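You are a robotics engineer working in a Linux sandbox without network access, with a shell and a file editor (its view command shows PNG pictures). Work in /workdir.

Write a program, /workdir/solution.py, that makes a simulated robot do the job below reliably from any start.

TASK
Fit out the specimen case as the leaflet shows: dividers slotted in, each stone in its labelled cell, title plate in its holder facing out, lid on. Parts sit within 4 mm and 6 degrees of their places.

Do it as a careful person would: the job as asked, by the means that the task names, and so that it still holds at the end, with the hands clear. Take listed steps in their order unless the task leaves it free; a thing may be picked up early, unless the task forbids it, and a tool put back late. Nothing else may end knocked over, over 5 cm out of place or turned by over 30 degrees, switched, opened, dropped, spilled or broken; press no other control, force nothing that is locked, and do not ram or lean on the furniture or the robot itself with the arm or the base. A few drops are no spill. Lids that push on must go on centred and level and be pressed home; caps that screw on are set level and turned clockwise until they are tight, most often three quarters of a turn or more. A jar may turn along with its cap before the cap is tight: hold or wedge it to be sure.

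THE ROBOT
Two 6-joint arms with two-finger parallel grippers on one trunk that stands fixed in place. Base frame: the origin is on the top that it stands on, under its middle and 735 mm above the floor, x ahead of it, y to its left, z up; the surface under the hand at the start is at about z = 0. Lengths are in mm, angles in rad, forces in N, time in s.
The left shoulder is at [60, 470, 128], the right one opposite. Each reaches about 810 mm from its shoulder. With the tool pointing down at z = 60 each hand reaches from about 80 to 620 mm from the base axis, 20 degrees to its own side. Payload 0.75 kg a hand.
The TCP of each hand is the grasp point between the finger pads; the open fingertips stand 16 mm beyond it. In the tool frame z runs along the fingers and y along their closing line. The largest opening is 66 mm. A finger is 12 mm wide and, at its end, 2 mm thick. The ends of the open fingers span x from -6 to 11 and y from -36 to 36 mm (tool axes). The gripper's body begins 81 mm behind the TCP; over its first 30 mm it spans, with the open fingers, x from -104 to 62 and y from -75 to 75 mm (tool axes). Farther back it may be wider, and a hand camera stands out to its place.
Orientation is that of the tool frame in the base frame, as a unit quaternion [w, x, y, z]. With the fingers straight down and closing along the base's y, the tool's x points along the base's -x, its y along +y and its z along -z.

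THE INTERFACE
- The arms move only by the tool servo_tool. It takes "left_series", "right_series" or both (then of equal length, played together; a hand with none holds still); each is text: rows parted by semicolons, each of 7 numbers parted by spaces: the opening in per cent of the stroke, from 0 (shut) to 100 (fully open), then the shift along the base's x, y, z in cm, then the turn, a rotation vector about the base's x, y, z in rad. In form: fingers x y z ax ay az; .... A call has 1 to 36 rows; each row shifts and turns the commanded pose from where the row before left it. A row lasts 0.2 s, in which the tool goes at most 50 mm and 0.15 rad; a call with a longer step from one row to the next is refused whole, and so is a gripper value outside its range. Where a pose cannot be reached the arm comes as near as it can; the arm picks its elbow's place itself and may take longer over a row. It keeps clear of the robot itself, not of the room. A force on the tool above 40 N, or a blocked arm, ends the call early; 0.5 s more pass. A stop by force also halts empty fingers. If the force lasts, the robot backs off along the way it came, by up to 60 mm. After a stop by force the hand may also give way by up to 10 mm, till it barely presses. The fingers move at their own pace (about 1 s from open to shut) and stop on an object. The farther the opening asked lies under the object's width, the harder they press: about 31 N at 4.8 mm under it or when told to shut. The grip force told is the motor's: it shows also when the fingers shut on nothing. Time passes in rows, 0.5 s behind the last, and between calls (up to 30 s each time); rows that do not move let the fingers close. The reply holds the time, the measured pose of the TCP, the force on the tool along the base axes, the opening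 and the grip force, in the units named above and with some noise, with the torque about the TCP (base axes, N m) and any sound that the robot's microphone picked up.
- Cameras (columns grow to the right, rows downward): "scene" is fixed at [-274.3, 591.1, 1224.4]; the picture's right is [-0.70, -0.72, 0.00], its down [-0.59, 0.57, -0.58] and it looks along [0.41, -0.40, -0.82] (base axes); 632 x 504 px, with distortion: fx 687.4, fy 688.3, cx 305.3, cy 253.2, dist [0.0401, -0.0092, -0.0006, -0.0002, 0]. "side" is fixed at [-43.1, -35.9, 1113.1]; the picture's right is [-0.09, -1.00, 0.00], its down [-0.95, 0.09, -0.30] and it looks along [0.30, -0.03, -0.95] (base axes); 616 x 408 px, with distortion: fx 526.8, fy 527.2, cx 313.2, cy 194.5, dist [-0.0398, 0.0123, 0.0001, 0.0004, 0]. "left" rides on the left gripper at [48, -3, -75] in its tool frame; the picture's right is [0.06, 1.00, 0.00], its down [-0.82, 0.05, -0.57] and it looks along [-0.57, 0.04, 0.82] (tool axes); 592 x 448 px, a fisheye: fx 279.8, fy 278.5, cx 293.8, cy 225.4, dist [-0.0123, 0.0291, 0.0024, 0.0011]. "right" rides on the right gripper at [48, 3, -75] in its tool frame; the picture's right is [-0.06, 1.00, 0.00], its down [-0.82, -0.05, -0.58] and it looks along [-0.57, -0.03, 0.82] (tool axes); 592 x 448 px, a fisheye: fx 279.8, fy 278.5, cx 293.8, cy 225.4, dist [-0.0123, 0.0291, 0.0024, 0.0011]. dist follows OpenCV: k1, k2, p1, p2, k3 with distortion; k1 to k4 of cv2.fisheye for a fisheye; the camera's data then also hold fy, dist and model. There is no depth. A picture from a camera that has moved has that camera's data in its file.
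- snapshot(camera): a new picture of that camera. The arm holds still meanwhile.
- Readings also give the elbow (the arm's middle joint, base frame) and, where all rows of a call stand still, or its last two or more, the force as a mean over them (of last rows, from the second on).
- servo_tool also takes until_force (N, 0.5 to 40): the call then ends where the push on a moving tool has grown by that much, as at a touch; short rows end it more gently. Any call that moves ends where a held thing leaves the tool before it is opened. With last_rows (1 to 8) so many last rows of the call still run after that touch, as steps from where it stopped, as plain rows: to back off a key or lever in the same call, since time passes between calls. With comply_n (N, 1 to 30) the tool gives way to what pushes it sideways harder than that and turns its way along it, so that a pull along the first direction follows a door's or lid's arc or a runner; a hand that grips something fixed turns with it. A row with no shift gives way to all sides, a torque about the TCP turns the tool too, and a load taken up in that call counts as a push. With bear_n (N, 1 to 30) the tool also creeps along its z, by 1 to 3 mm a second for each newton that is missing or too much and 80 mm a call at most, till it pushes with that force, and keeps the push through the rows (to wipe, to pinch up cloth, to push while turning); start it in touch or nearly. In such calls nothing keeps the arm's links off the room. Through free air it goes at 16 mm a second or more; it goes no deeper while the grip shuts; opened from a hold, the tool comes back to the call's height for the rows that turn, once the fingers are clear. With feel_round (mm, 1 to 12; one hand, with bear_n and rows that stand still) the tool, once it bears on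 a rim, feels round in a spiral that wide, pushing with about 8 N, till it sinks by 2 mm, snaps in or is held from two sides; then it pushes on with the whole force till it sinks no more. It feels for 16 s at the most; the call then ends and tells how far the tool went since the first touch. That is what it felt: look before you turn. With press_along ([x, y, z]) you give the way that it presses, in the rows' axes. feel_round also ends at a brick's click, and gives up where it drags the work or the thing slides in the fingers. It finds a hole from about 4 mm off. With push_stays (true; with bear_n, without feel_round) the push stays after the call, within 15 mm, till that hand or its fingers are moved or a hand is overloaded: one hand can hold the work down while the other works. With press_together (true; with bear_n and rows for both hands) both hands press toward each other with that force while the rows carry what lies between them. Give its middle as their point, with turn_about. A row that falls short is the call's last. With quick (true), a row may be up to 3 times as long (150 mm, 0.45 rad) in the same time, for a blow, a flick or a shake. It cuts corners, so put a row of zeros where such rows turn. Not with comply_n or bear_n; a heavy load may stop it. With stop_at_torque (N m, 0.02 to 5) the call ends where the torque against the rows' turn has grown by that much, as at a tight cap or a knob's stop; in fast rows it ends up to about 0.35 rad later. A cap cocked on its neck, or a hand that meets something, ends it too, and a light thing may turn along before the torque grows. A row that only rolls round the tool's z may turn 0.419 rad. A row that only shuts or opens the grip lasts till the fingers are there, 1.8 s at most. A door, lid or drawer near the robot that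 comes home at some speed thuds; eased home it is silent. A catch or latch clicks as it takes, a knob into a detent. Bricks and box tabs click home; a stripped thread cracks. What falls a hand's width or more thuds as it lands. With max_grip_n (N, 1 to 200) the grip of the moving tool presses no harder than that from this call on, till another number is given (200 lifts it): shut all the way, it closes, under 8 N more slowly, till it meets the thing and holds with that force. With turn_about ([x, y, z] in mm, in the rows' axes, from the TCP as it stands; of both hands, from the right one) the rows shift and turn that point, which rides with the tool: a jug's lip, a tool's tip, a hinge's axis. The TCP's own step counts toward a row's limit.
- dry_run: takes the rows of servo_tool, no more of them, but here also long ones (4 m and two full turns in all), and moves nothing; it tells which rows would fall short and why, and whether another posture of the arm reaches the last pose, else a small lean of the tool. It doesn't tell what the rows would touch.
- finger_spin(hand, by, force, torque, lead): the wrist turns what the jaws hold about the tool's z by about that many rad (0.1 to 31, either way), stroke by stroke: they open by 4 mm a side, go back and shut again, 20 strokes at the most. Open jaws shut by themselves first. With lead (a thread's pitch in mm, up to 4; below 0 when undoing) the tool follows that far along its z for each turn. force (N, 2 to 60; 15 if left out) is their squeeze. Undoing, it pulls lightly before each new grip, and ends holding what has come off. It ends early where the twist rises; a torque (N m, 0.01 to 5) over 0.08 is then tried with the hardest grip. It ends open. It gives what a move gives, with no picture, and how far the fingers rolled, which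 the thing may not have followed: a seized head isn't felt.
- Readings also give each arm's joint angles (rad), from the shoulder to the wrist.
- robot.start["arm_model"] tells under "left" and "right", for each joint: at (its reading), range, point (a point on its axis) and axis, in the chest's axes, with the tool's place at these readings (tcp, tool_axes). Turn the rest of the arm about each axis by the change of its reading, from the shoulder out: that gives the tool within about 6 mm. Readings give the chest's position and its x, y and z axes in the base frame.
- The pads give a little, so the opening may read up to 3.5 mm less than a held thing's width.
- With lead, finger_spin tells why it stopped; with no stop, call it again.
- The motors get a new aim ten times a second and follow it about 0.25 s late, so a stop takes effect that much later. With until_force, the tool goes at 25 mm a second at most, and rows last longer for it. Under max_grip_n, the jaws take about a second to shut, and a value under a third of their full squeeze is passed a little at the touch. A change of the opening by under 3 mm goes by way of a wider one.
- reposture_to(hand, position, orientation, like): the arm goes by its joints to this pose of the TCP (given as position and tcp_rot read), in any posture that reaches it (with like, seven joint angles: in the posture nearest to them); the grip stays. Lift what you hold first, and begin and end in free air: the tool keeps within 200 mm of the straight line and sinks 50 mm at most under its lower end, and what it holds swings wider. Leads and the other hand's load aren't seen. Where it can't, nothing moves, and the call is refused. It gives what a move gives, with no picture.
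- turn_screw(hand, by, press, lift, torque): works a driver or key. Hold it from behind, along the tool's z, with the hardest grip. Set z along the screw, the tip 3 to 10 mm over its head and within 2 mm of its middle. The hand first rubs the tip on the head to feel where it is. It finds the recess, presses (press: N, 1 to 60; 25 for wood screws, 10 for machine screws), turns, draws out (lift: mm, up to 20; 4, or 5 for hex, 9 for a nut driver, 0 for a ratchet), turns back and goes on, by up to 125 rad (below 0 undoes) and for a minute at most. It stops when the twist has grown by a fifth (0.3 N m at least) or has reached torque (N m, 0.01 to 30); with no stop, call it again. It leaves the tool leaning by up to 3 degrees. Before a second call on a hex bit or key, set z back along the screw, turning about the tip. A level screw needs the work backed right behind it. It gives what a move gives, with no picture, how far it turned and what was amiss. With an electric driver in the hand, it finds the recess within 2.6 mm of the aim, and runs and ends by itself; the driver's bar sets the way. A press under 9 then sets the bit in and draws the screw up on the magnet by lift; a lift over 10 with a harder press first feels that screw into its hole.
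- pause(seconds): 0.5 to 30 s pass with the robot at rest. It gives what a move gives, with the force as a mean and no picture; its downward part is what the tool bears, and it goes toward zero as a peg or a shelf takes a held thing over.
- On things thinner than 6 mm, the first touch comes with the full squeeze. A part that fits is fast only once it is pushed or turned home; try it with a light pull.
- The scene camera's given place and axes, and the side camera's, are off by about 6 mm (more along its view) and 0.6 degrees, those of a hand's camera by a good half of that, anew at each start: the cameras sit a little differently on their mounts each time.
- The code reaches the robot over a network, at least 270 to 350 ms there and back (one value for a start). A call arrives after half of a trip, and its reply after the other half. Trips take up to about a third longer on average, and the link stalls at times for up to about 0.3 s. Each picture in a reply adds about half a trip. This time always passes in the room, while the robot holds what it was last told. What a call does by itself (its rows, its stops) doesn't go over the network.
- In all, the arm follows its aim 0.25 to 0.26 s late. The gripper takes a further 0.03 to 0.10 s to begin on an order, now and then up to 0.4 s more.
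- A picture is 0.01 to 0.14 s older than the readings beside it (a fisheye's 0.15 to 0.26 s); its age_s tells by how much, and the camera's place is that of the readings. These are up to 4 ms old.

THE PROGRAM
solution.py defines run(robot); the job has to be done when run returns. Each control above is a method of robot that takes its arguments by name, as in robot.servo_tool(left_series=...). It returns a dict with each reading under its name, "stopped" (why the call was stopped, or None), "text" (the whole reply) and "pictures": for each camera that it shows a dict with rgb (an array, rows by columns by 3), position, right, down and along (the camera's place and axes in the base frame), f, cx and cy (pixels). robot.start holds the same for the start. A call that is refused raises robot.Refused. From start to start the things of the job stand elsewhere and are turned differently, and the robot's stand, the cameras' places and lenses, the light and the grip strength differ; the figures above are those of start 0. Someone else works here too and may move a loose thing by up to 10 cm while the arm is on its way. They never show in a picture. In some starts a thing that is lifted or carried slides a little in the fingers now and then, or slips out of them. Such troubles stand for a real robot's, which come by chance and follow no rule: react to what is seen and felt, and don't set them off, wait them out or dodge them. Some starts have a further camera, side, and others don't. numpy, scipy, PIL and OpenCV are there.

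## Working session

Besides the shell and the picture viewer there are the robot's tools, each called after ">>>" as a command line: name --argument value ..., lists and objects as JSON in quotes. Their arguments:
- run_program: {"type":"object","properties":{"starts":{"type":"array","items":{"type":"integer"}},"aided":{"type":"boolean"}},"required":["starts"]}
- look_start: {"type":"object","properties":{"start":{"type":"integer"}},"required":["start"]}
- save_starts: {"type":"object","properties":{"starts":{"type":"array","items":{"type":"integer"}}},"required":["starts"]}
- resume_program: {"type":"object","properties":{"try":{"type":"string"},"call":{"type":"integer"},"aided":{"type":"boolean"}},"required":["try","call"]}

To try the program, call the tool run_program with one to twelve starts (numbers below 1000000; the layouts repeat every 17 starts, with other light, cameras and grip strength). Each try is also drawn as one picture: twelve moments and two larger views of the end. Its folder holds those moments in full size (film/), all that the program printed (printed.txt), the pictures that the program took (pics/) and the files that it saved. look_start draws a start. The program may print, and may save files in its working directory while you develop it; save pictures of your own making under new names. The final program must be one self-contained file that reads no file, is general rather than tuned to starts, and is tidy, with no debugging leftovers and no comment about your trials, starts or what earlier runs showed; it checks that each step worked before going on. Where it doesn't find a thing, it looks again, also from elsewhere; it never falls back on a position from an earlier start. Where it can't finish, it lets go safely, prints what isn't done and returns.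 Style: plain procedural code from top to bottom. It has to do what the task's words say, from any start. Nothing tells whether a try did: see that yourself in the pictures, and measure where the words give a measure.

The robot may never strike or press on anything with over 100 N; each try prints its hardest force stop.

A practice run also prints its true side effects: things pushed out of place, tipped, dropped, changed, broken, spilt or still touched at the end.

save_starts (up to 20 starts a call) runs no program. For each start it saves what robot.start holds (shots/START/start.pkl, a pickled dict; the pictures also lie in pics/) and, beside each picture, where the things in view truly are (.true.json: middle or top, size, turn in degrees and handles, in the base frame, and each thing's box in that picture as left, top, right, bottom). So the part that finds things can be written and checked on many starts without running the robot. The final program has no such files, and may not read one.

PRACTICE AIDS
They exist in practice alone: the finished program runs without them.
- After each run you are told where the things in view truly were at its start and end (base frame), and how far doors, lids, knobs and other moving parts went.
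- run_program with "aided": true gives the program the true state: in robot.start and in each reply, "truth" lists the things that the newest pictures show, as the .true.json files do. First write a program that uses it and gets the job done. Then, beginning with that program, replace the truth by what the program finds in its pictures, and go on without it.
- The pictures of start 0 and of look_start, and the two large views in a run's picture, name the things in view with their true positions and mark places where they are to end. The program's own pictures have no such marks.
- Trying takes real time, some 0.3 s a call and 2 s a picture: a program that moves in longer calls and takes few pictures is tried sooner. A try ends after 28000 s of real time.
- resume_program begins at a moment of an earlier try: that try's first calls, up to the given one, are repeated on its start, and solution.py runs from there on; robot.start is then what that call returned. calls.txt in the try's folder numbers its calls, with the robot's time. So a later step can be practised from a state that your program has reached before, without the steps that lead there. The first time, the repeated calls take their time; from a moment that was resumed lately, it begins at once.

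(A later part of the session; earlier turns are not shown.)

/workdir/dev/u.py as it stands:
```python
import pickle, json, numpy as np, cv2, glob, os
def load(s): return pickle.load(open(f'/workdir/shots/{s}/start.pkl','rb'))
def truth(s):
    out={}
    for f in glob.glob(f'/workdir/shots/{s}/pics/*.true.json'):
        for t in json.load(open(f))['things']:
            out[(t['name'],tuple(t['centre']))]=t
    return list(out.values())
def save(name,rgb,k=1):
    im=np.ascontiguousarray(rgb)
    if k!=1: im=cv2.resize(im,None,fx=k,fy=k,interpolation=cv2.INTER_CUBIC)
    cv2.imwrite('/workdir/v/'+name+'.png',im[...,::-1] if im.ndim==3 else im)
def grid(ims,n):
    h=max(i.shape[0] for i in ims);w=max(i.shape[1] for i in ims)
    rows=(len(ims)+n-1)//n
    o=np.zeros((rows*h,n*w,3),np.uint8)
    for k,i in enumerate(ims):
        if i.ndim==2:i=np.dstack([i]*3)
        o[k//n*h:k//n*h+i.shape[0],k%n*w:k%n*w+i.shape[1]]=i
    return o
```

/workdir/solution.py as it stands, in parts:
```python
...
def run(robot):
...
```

```bash
cd /workdir/dev; python3 -c "
from u import *
L=pickle.load(open('../runs/004_start0/log.pkl','rb'))
for e in L:
    if e['kind']=='move':
        t=[l for l in e['r']['text'].split('\n') if not any(l.startswith(x) for x in ('left_','right_','chest','clock'))]
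        print(e['h'],e['p'],e['r']['clock'],e['r'][e['h']+'_joint angles'],t)
P=[e for e in L if e['kind']=='pic']
for k in range(0,len(P),12):
    save('e%d'%(k//12),grid([cv2.putText(p['pic']['rgb'].copy(),str(k+i),(5,25),0,1,(255,255,0),2) for i,p in enumerate(P[k:k+12])],3))
"
```

```text
left [300. 300. 230.] 2.3 [0.621, -0.22, 0.0, 1.785, 0.002, 1.574, 0.621] ["left joints allow a turn about the tool's z of: [3.665, -2.443]"]
right [350.   0. 200.] 4.6 [1.007, 0.876, 0.0, 0.272, -0.002, 2.004, 1.002] ['right hand out of reach, approached as far as the arm can: row 7 (row 7: the arm is stretched; short by 14.0 mm and 0.0 rad)', "right joints allow a turn about the tool's z of: [1.92, -4.014]"]
right [330.   0. 200.] 6.1 [1.007, 0.89, 0.0, 0.246, 0.002, 2.018, 1.007] ['right hand out of reach, approached as far as the arm can: row 1 (row 1: the arm is stretched; short by 4.0 mm and 0.087 rad)', "right joints allow a turn about the tool's z of: [1.92, -4.014]"]
right [380.   0. 130.] 8.5 [1.054, 0.649, 0.0, 1.03, -0.38, 1.29, 1.119] ["right joints allow a turn about the tool's z of: [1.92, -4.189]"]
right [330.   0. 120.] 10.7 [1.15, 0.56, 0.0, 1.215, -0.408, 1.236, 1.246] ["right joints allow a turn about the tool's z of: [1.745, -4.189]"]
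right [290.   0. 100.] 12.8 [1.227, 0.52, 0.0, 1.349, -0.435, 1.178, 1.363] ["right joints allow a turn about the tool's z of: [1.571, -4.363]"]
right [220.   0.  70.] 14.8 [1.464, 0.496, 0.0, 1.574, -0.782, 1.127, 1.819] ["right joints allow a turn about the tool's z of: [1.222, -4.887]"]
right [397.   0. 150.] 18.9 [0.806, 0.602, 0.0, 1.019, 0.321, 1.25, -0.822] ["right joints allow a turn about the tool's z of: [3.84, -2.094]"]
right [397.  60. 100.] 20.9 [0.88, 0.82, 0.0, 0.799, 0.304, 1.232, -0.757] ["right joints allow a turn about the tool's z of: [3.665, -2.269]"]
right [397. 110.  85.] 22.7 [0.918, 1.112, 0.0, 0.269, 0.274, 1.447, -0.648] ['right hand out of reach, approached as far as the arm can: row 2 (row 2: the arm is stretched; short by 15.0 mm and 0.0 rad)', "right joints allow a turn about the tool's z of: [3.665, -2.443]"]
right [ 397. -100.  100.] 25.7 [0.627, 0.377, 0.0, 1.562, 0.421, 1.025, -1.131] ["right joints allow a turn about the tool's z of: [4.189, -1.92]"]
right [397.   0. 150.] 30.6 [1.025, 0.993, 0.0, 0.307, -0.452, 1.937, 1.689] ['right hand out of reach, approached as far as the arm can: row 18 (row 18: the arm is stretched; short by 5.0 mm and 0.122 rad)', "right joints allow a turn about the tool's z of: [1.396, -4.712]"]
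right [ 397. -100.   90.] 33.1 [0.92, 0.55, 0.0, 1.346, -0.438, 1.367, 1.845] ["right joints allow a turn about the tool's z of: [1.222, -4.887]"]
right [ 330. -100.  100.] 36.6 [0.951, 0.138, 0.0, 1.929, -0.319, 0.742, 0.744] ["right joints allow a turn about the tool's z of: [2.269, -3.665]"]
right [240. -80. 110.] 38.9 [1.201, 0.047, 0.0, 2.007, -0.412, 0.831, 1.031] ["right joints allow a turn about the tool's z of: [1.92, -4.014]"]
right [215. -80.  50.] 40.9 [1.36, 0.133, 0.0, 2.176, -0.857, 0.703, 1.576] ["right joints allow a turn about the tool's z of: [1.396, -4.538]"]
right [240. -80. 110.] 43.0 [1.201, 0.04, 0.0, 2.028, -0.412, 0.829, 1.035] ["right joints allow a turn about the tool's z of: [1.92, -4.014]"]
right [ 300. -200.  150.] 45.4 [0.819, -0.25, 0.0, 2.176, -0.216, 0.834, 0.527] ["right joints allow a turn about the tool's z of: [2.443, -3.491]"]
right [ 420. -300.  150.] 47.9 [0.293, -0.089, 0.0, 2.018, 0.084, 0.803, -0.157] ["right joints allow a turn about the tool's z of: [3.142, -2.793]"]
right [ 400. -300.   70.] 50.2 [0.302, -0.019, 0.0, 2.222, 0.108, 0.513, -0.178] ["right joints allow a turn about the tool's z of: [3.142, -2.793]"]
right [ 440. -300.  110.] 54.3 [0.115, 0.333, 0.0, 1.602, 0.426, 1.384, -1.96] ["right joints allow a turn about the tool's z of: [4.887, -1.047]"]
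right [ 440. -300.   60.] 56.3 [0.115, 0.405, 0.0, 1.655, 0.429, 1.262, -2.021] ["right joints allow a turn about the tool's z of: [5.061, -0.873]"]
right [ 300. -300.  200.] 60.4 [0.466, -0.506, 0.0, 2.213, -0.019, 1.012, 0.066] ["right joints allow a turn about the tool's z of: [2.967, -3.142]"]
right [ 300. -100.  200.] 64.7 [0.45, 0.035, 0.0, 2.089, 1.353, 1.162, -2.3] ["right joints allow a turn about the tool's z of: [5.236, -0.698]"]
left [300. 100. 150.] 67.1 [0.997, 0.283, 0.0, 1.449, -0.002, 1.414, 0.997] ["left joints allow a turn about the tool's z of: [4.014, -1.92]"]
left [300. 100. 150.] 71.1 [0.99, 0.297, 0.0, 1.428, 0.024, 1.445, -0.579] ["left joints allow a turn about the tool's z of: [2.443, -3.491]"]
left [300. 100. 150.] 73.8 [0.99, 0.297, 0.0, 1.426, 0.026, 1.445, -0.581] ["left joints allow a turn about the tool's z of: [2.443, -3.491]"]
left [300. 100. 150.] 78.3 [0.99, 0.297, 0.0, 1.44, 0.002, 1.41, 0.986] ["left joints allow a turn about the tool's z of: [4.014, -1.92]"]
right [ 250. -250.  200.] 82.6 [0.829, -0.543, 0.0, 2.239, -0.194, 1.066, 0.487] ["right joints allow a turn about the tool's z of: [2.443, -3.491]"]
left [350.   0. 200.] 84.3 [1.012, 0.88, 0.0, 0.272, -0.002, 1.991, 1.014] ['left hand out of reach, approached as far as the arm can: row 4 (row 4: the arm is stretched; short by 9.0 mm and 0.0 rad)', "left joints allow a turn about the tool's z of: [4.014, -1.92]"]
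left [450.   0. 200.] 86.7 [1.016, 0.77, 0.0, 0.623, -0.435, 1.484, 0.974] ["left joints allow a turn about the tool's z of: [4.014, -2.094]"]
left [400. 350. 220.] 90.2 [0.314, -0.017, 0.0, 1.616, 0.016, 1.546, 0.318] ["left joints allow a turn about the tool's z of: [3.316, -2.618]"]
left [400. 400. 100.] 92.7 [0.176, 0.012, 0.0, 1.974, 0.021, 1.143, 0.168] ["left joints allow a turn about the tool's z of: [3.142, -2.793]"]
left [330. 400.  90.] 94.8 [0.208, -0.175, 0.0, 2.241, 0.021, 1.075, 0.197] ["left joints allow a turn about the tool's z of: [3.142, -2.793]"]
left [420. 400. 100.] 98.8 [0.166, 0.098, 0.0, 1.887, 0.021, 1.199, -1.408] ["left joints allow a turn about the tool's z of: [1.571, -4.363]"]
left [250. 295. 150.] 102.9 [0.73, -0.337, 0.0, 2.171, 0.003, 1.297, 0.728] ["left joints allow a turn about the tool's z of: [3.665, -2.269]"]
left [220. 295.  60.] 105.2 [0.815, -0.286, 0.0, 2.44, 0.002, 0.967, 0.815] ["left joints allow a turn about the tool's z of: [3.84, -2.094]"]
left [250. 295. 100.] 109.2 [0.723, -0.265, 0.0, 2.29, 0.028, 1.143, -0.857] ["left joints allow a turn about the tool's z of: [2.094, -3.84]"]
left [250. 295.  55.] 111.3 [0.717, -0.178, 0.0, 2.358, 0.028, 0.974, -0.866] ["left joints allow a turn about the tool's z of: [2.094, -3.84]"]
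```

View /workdir/v/e0.png

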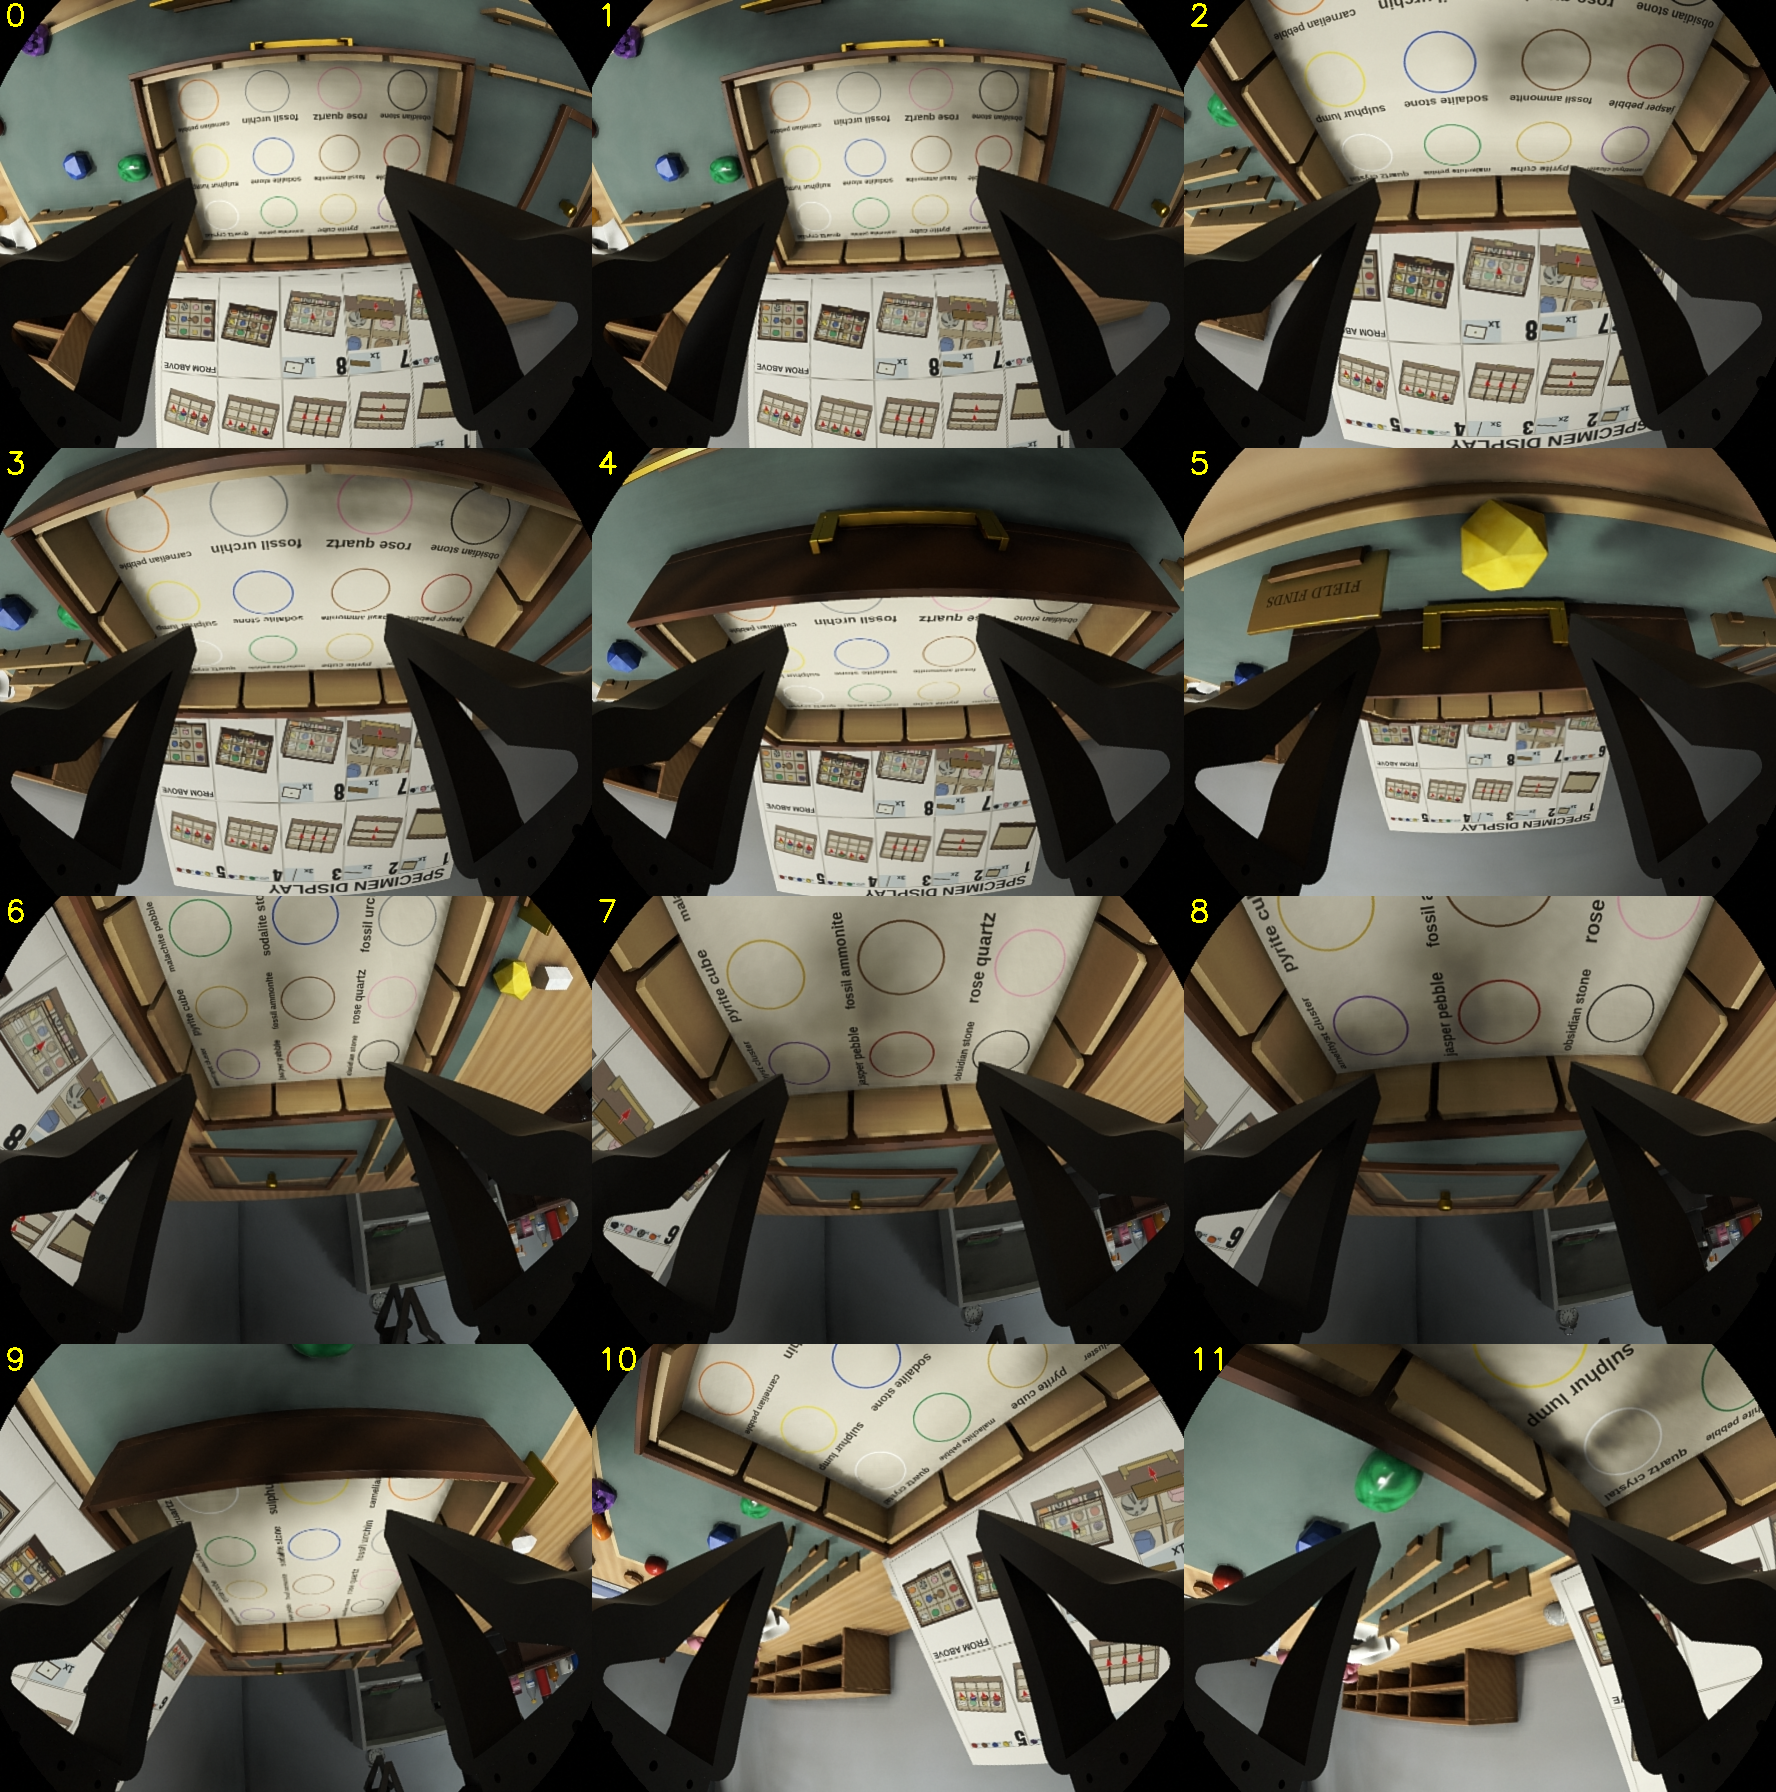

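View /workdir/v/e1.png

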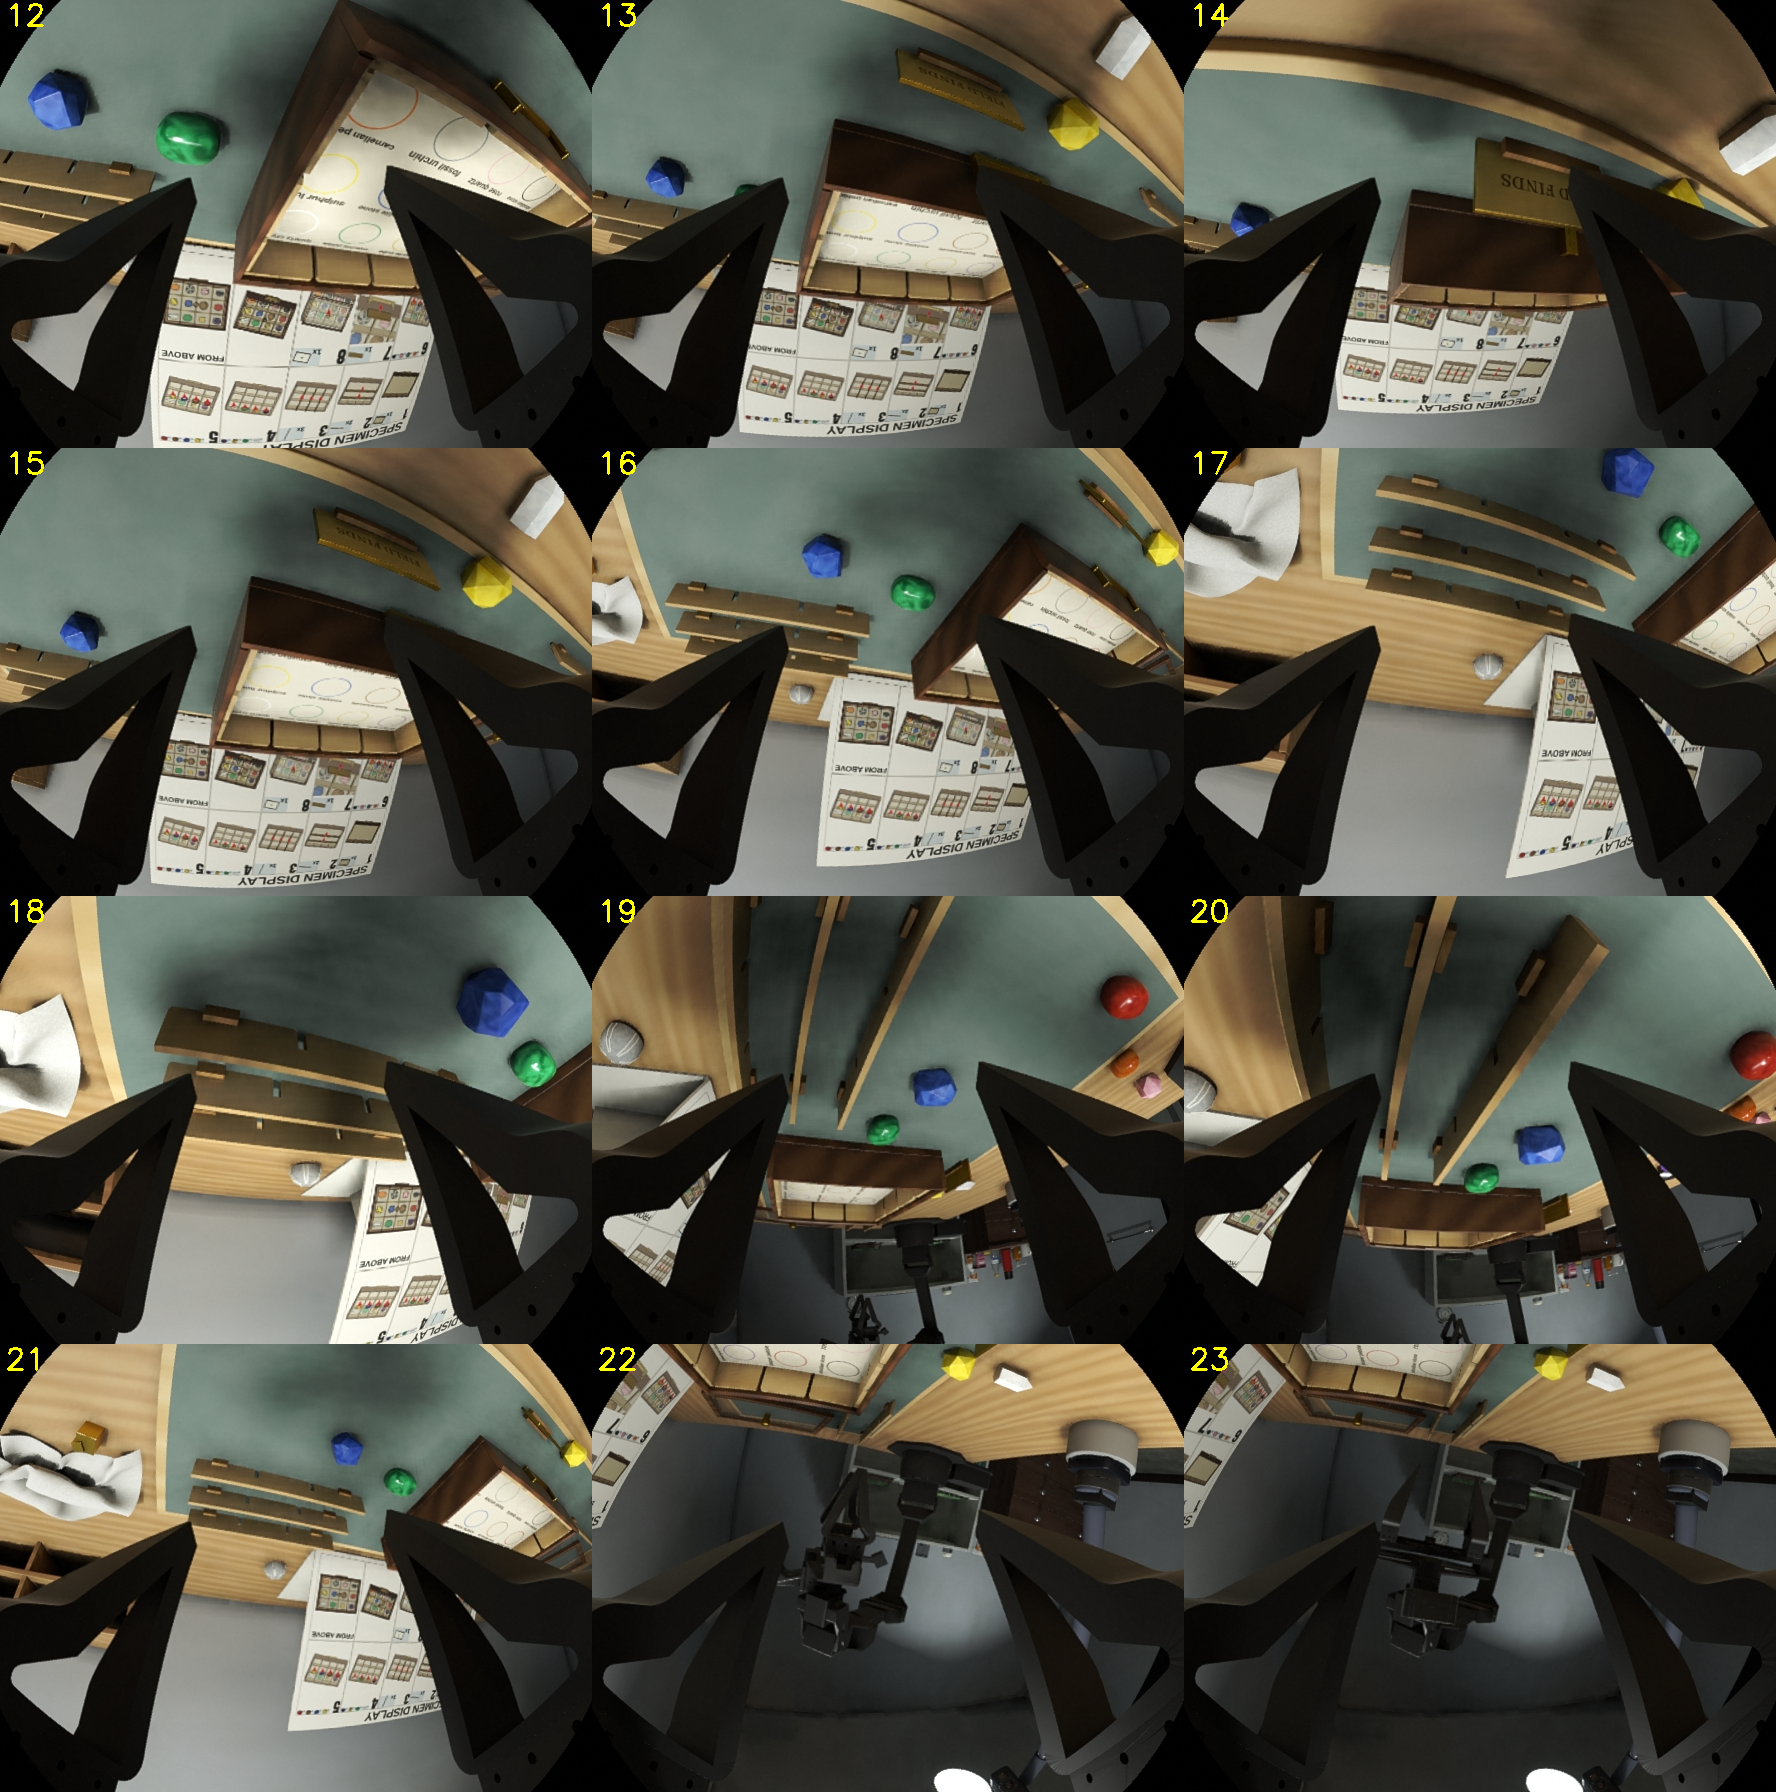

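View /workdir/v/e2.png

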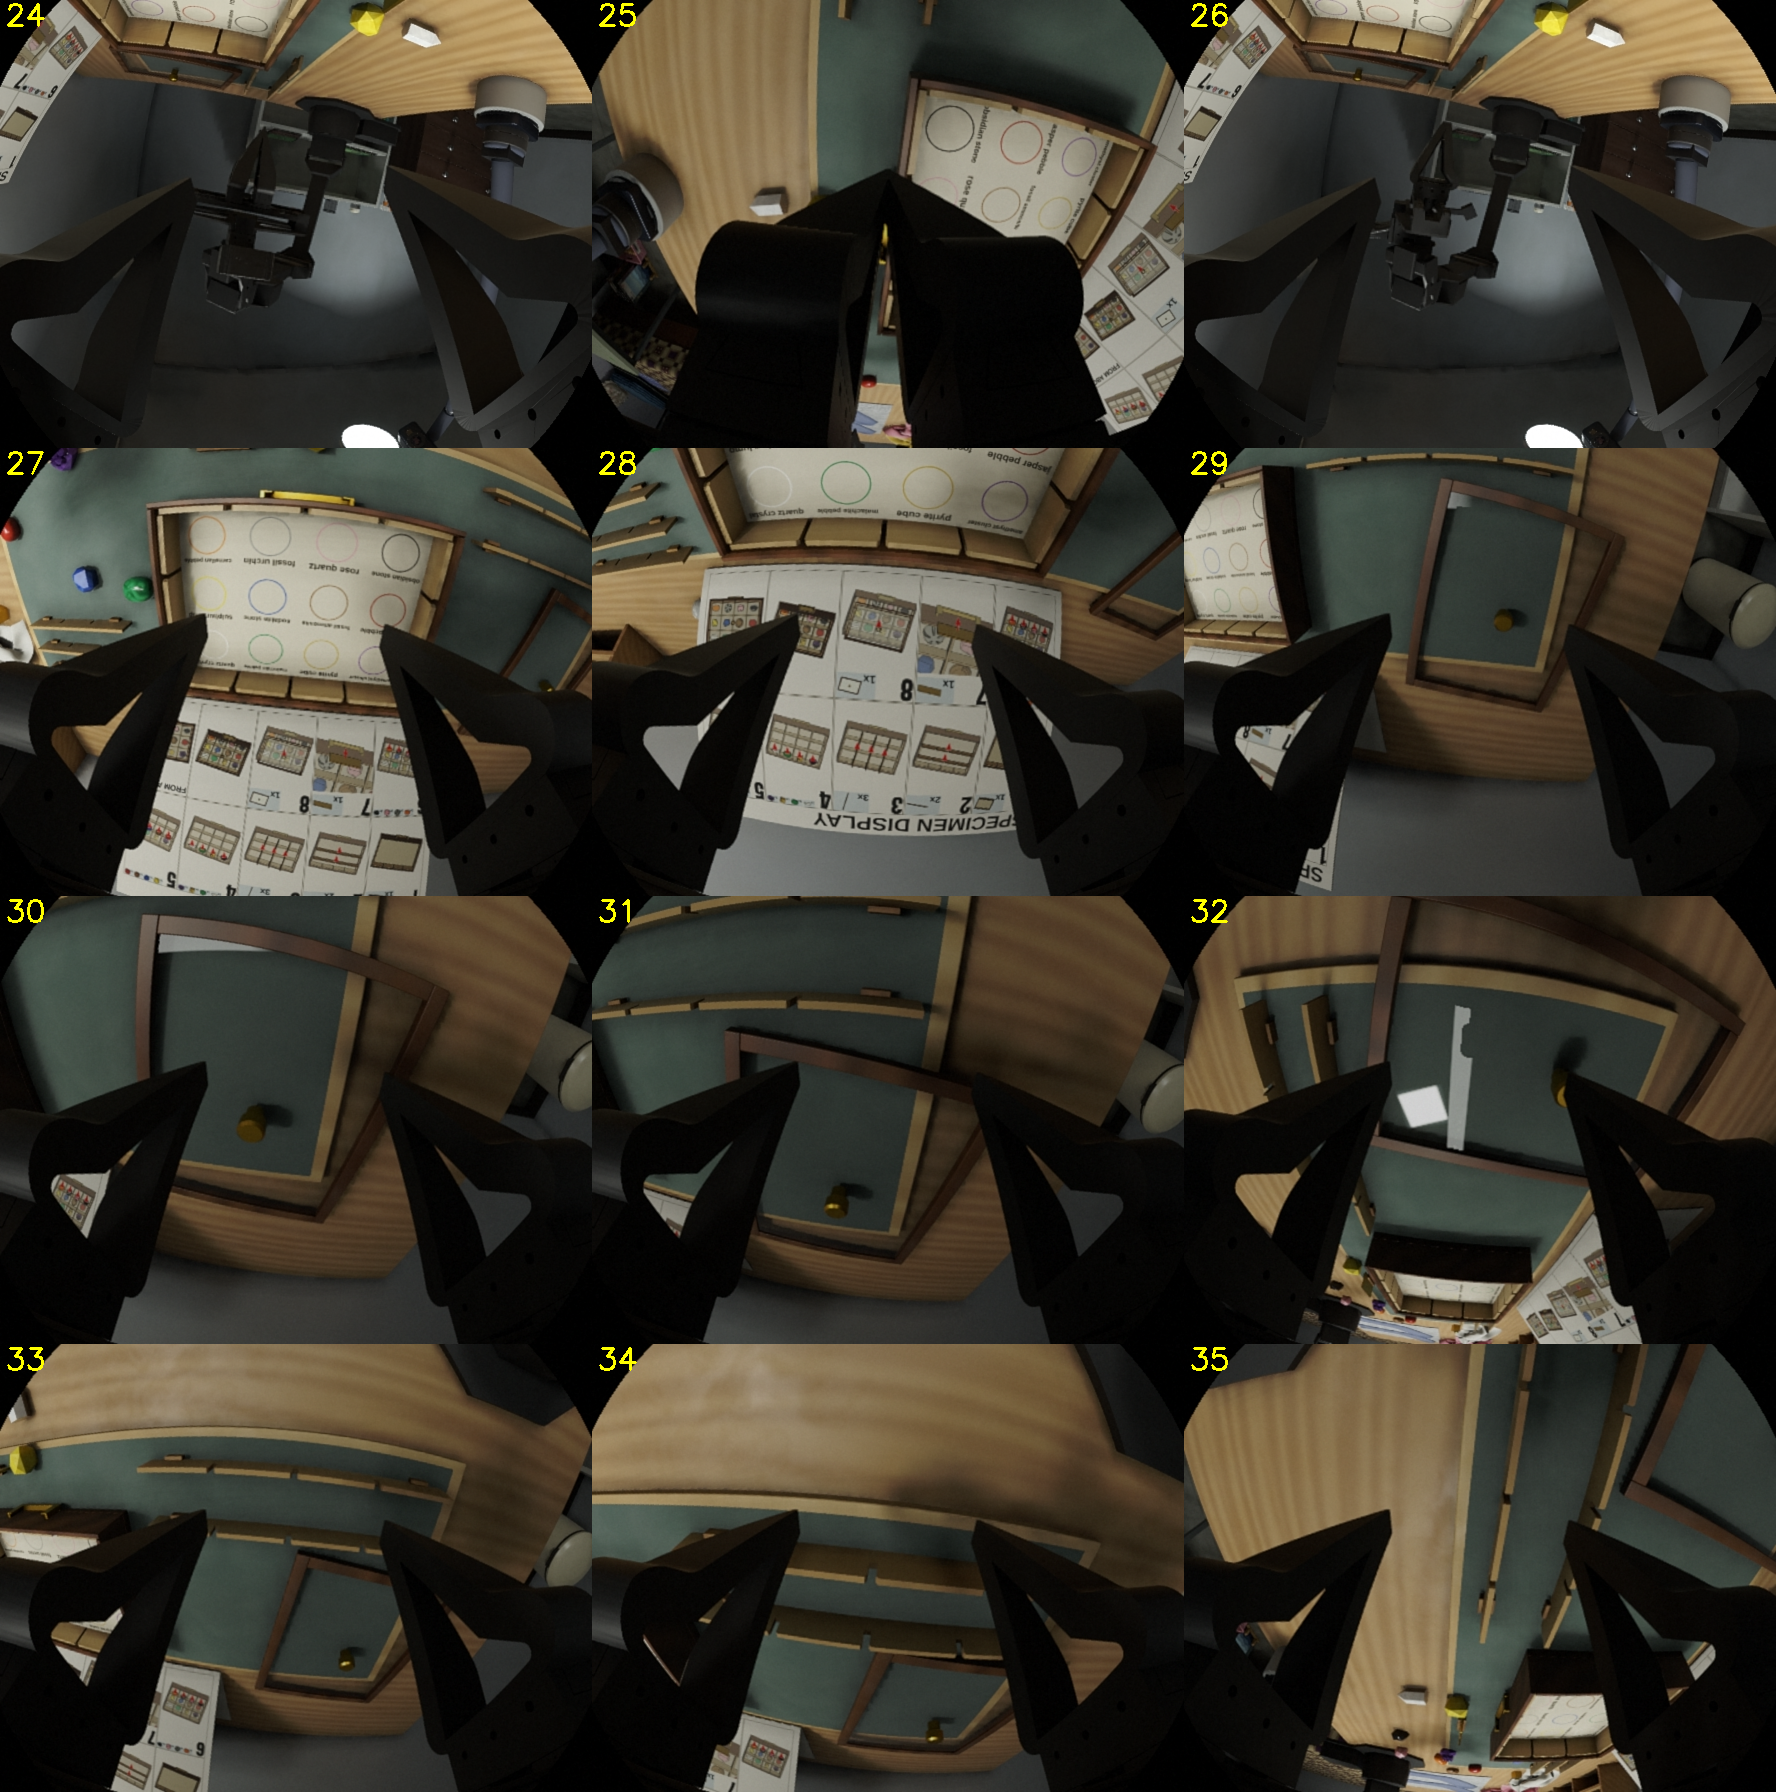

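```bash
cd /workdir
cd dev; cat > geo.py <<'E'
import numpy as np, cv2
from scipy.spatial.transform import Rotation as Rot
def pose(R=np.eye(3),p=(0,0,0)):
    T=np.eye(4);T[:3,:3]=R;T[:3,3]=p;return T
def inv(T): return pose(T[:3,:3].T,-T[:3,:3].T@T[:3,3])
def rot(v): return Rot.from_rotvec(v).as_matrix()
def ap(T,P): return np.asarray(P)@T[:3,:3].T+T[:3,3]
def campose(p):
    R=np.array([p['right'],p['down'],p['along']]).T
    u,_,v=np.linalg.svd(R); return pose(u@v,p['position'])
def proj(p,X):
    r=np.hypot(X[...,0],X[...,1])+1e-9; k=p['dist']
    if p['model']=='fisheye':
        t=np.arctan2(r,X[...,2]);t2=t*t
        s=t*(1+t2*(k[0]+t2*(k[1]+t2*(k[2]+t2*k[3]))))/r
    else:
        t=r/X[...,2];t2=t*t;s=t*(1+t2*(k[0]+t2*k[1]))/r
    return np.stack([p['cx']+p['f']*X[...,0]*s,p['cy']+p['fy']*X[...,1]*s],-1)
def ray(p,uv):
    uv=np.asarray(uv,float);x=(uv[...,0]-p['cx'])/p['f'];y=(uv[...,1]-p['cy'])/p['fy'];k=p['dist']
    d=np.hypot(x,y)+1e-9;t=d.copy()
    for _ in range(12):
        t2=t*t;t=d/(1+t2*(k[0]+t2*(k[1]+t2*(k[2]+t2*k[3]))))
    return np.stack([x/d*np.sin(t),y/d*np.sin(t),np.cos(t)],-1)
def ortho(p,C,O,ex,ey,w,h,s):
    j,i=np.meshgrid(np.arange(w),np.arange(h))
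    X=np.asarray(O)+(j[...,None]-w/2)*s*np.asarray(ex)+(i[...,None]-h/2)*s*np.asarray(ey)
    uv=proj(p,ap(inv(C),X)).astype(np.float32)
    return cv2.remap(p['rgb'],uv[...,0],uv[...,1],cv2.INTER_CUBIC)
E
python3 -c "
from u import *
from geo import *
L=pickle.load(open('../runs/004_start0/log.pkl','rb'))
P=[e['pic'] for e in L if e['kind']=='pic']
ims=[]
for p in (P[0],P[6],P[27],load(4)['pictures']['left']):
    im=ortho(p,campose(p),(400,0,13),(0,-1,0),(-1,0,0),700,520,0.5)
    for a in range(-2,3):
        cv2.line(im,(350+a*124,0),(350+a*124,520),(255,0,0))
    for a in (-1.5,-.5,.5,1.5):
        cv2.line(im,(0,int(260+a*124)),(700,int(260+a*124)),(255,0,0))
    ims.append(im)
save('a',grid(ims,2),0.8)
"
```

```text
(no output)
```

View /workdir/v/a.png

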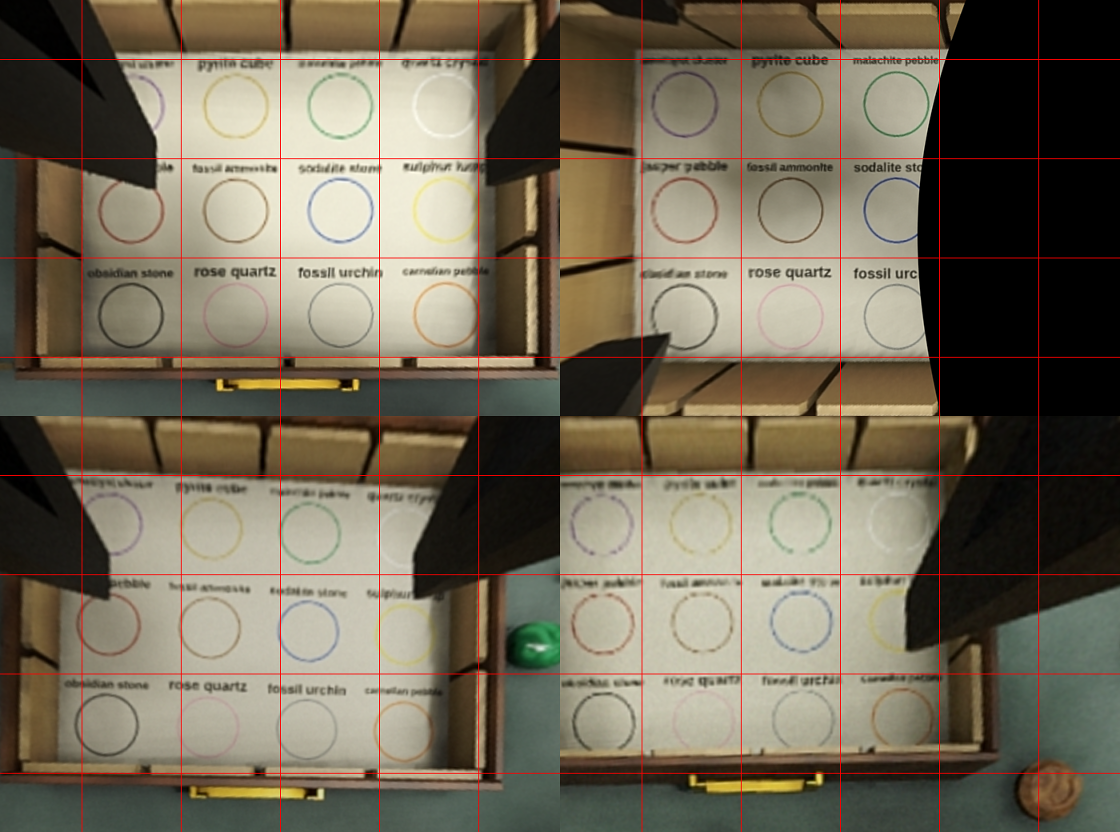

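```bash
cd /workdir/dev; cat > ringfit.py <<'E'
from u import *
from geo import *
from scipy.optimize import least_squares
from scipy.ndimage import map_coordinates
CEN=np.array([[x,y,0] for x in (-62,0,62) for y in (-93,-31,31,93)],float)
def ringpts(r=19,n=40):
    a=np.arange(n)*2*np.pi/n
    P=(CEN[:,None]+r*np.stack([np.cos(a),np.sin(a),0*a],1)).reshape(-1,3)
    Tn=np.tile(np.stack([-np.sin(a),np.cos(a),0*a],1),(12,1))
    return P,Tn
def gray(p): return np.log(p['rgb'].astype(np.float32)@np.float32([.25,.4,.35])+6)
def measure(p,G,M,P,Tn,R):
    X=ap(M,P);uv=proj(p,X);t=proj(p,ap(M,P+Tn*.1))-uv;t/=np.linalg.norm(t,axis=1)[:,None]
    n=np.stack([-t[:,1],t[:,0]],1)
    s=np.arange(-R-2.5,R+2.51,.25)
    q=uv[:,None]+n[:,None]*s[None,:,None]
    prof=sum(map_coordinates(G,[(q+k*t[:,None])[...,1],(q+k*t[:,None])[...,0]],order=1,mode='nearest') for k in(-1,0,1))/3
    prof=cv2.GaussianBlur(prof,(9,1),2)
    a,b,c=prof[:,:-20],prof[:,10:-10],prof[:,20:]
    resp=np.minimum(a,c)-b; r2=(a+c)/2-b
    k=np.clip(resp.argmax(1),1,resp.shape[1]-2);i=np.arange(len(P))
    for _ in range(4): k=np.clip(k+(r2[i,k+1]>r2[i,k])*1-(r2[i,k-1]>r2[i,k])*1,1,resp.shape[1]-2)
    d=(r2[i,k-1]-r2[i,k+1])/(2*(r2[i,k-1]-2*r2[i,k]+r2[i,k+1])-1e-9)
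    off=s[10+k]+.25*np.clip(d,-1,1)
    ok=(resp[i,k]>.035)&(abs(a-c)[i,k]<.15)&(a[i,k]>np.log(60))&(uv[:,0]>3)&(uv[:,0]<588)&(uv[:,1]>3)&(uv[:,1]<444)
    return ok,uv+n*off[:,None],n
def upd(M,x): return M@pose(rot(x[3:]),x[:3])
def fit(p,M,r=19,Rs=(8,6,4,3,2,2)):
    G=gray(p);P,Tn=ringpts(r)
    for R in Rs:
        ok,q,n=measure(p,G,M,P,Tn,R)
        if ok.sum()<30: return None
        f=lambda x:np.r_[((proj(p,ap(upd(M,x),P[ok]))-q[ok])*n[ok]).sum(1),x[:3]/100,x[3:]*R/2]
        s=least_squares(f,np.zeros(6),loss='cauchy',f_scale=R/5,x_scale=[1,1,1,.01,.01,.01]);M=upd(M,s.x)
    e=s.fun[:-6];good=abs(e)<.7
    return M,P[ok][good],q[ok][good],n[ok][good],e[good]
def coarse(p,C,O):
    best=(-1,)
    im=ortho(p,C,O[:3,3],O[:3,0],O[:3,1],300,360,1.)
    G=gray({'rgb':im});G=np.clip(cv2.morphologyEx(cv2.GaussianBlur(G,(0,0),.6),cv2.MORPH_BLACKHAT,np.ones((5,5))),0,.15)*(cv2.blur(G,(7,7))>np.log(70))
    G=cv2.GaussianBlur(G.astype(np.float32),(0,0),1.2);P,_=ringpts(19,80)
    for sc in np.arange(.86,1.2,.02):
        for a in np.radians(np.arange(-6,6.1,1.5)):
            t=np.zeros((300,240),np.float32);q=np.round((P@rot([0,0,a]).T*sc)[:,:2]+[120,150]).astype(int);t[q[:,1],q[:,0]]=1
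            t=cv2.GaussianBlur(t,(0,0),1.2);t-=cv2.GaussianBlur(t,(0,0),5)
            r=cv2.matchTemplate(G,t,cv2.TM_CCORR);_,m,_,l=cv2.minMaxLoc(r)
            if m>best[0]:best=(m,sc,a,l)
    m,sc,a,l=best
    O2=O@pose(rot([0,0,a]),[l[0]-30,l[1]-30,0]);O2[:3,3]=C[:3,3]+(O2[:3,3]-C[:3,3])/sc
    return inv(C)@O2
if __name__=='__main__':
    L=pickle.load(open('../runs/004_start0/log.pkl','rb'))
    E=[e for e in L if e['kind']=='pic'];out={}
    O=pose(p=(396,0,14))
    for k in (0,1,2,3,4,6,7,8,9,10,12,25,27,28):
        p=E[k]['pic'];C=campose(p);r=fit(p,coarse(p,C,O))
        if r is None: print(k,'no');continue
        out[k]=r;Ct=O@inv(r[0])
        print(k,len(r[1]),r[4].std().round(2),(Ct[:3,3]-C[:3,3]).round(1),np.degrees(Rot.from_matrix(Ct[:3,:3]@C[:3,:3].T).as_rotvec()).round(2))
    ks=[k for k in out if len(out[k][1])>120]
    def f(x):
        res=[]
        for j,k in enumerate(ks):
            M,P,q,n,_=out[k];c=CEN[np.linalg.norm(P[:,None]-CEN,axis=2).argmin(1)]
            P2=c*[1+x[1],1,1]+(P-c)*(x[0]/19)*[1+x[2],1,1]
            res.append(((proj(E[k]['pic'],ap(upd(M,x[3+6*j:9+6*j]),P2))-q)*n).sum(1))
        return np.concatenate(res)
    s=least_squares(f,np.r_[19,0,0,np.zeros(6*len(ks))]);print(s.x[:3],s.fun.std())
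    pickle.dump({k:upd(out[k][0],s.x[3+6*j:9+6*j]) for j,k in enumerate(ks)},open('ringposes.pkl','wb'))
E
python3 ringfit.py
```

```text
0 326 0.2 [ -1.5   3.6 -14. ] [ 0.42 -0.91 -0.12]
1 320 0.19 [ -1.5   3.4 -13.6] [ 0.48 -0.96 -0.13]
2 202 0.23 [  1.4   3.2 -11.6] [ 0.39 -0.94  0.28]
3 238 0.23 [  2.8   2.2 -11.7] [ 0.72 -0.66  0.52]
4 185 0.21 [  3.5   3.5 -11.6] [ 0.44 -0.49  0.3 ]
6 267 0.21 [ -4.7   7.4 -10.2] [ 0.01 -0.27 -0.18]
7 144 0.25 [ -4.7   6.4 -11.4] [ 0.39 -0.27 -0.01]
8 106 0.23 [ -4.5   8.5 -11. ] [ 0.09 -0.22 -0.06]
9 242 0.2 [ -3.3   7.6 -10. ] [-0.06 -0.12 -0.01]
10 104 0.25 [  1.5  -0.4 -11.4] [-0.2  -1.15  0.06]
12 147 0.21 [  2.4   6.4 -10.7] [ 0.41 -0.47  0.17]
25 189 0.22 [-3.3  0.6 -3.4] [-2.47  1.04  1.72]
27 345 0.19 [-4.3 -2.4  1.4] [-2.66 -0.65  0.91]
28 114 0.21 [-11.9  -0.1  -7.2] [-2.66 -1.95  0.45]
[ 1.86164204e+01 -1.08600700e-04 -2.43825328e-03] 0.09582251008965312
```

```bash
cd /workdir/dev; cat > t1.py <<'E'
from u import *
from geo import *
L=pickle.load(open('../runs/004_start0/log.pkl','rb'))
E=[e['pic'] for e in L if e['kind']=='pic'];M=pickle.load(open('ringposes.pkl','rb'))
from scipy.ndimage import map_coordinates
def prof(k,P0,d,t,L=10,s=np.arange(-12,12,.1)):
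    X=np.array(P0,float)+s[:,None,None]*np.array(d)+np.linspace(-L,L,21)[None,:,None]*np.array(t)
    uv=proj(E[k],ap(M[k],X));g=(E[k]['rgb']/255.)**2.2@[.33,.34,.33]
    return map_coordinates(g,[uv[...,1],uv[...,0]],order=3).mean(1)
def tile(k,O,ex,ey,w,h,s=.125,gam=.7):
    im=ortho(E[k],inv(M[k]),O,ex,ey,int(w/s),int(h/s),s); im=(255*(im/255.)**gam).astype(np.uint8)
    H,W=im.shape[:2]
    for a in range(-200,200,5):
        x=int(W/2+a/s);y=int(H/2+a/s);l=12 if a%10==0 else 6
        if a==0:l=30
        cv2.line(im,(x,0),(x,l),(0,255,255));cv2.line(im,(0,y),(l,y),(0,255,255));cv2.line(im,(x,H),(x,H-l),(0,255,255));cv2.line(im,(W,y),(W-l,y),(0,255,255))
    return cv2.putText(im,str(k),(15,35),0,.7,(255,0,255),2)
if __name__=='__main__':
    print(list(M))
    ims=[tile(k,(-90,0,47),(0,-1,0),(-1,0,0),50,50) for k in (0,27,3)]+[tile(k,(100,0,47),(0,-1,0),(-1,0,0),50,50) for k in (2,6,7)]+[tile(k,(93,0,25),(0,-1,0),(0,0,-1),50,60) for k in (2,3)]+[tile(7,(35,120,25),(1,0,0),(0,0,-1),50,60)]
    save('a',grid(ims,3),.9)
E
python3 t1.py
```

```text
[0, 1, 2, 3, 4, 6, 7, 9, 12, 25, 27]
```

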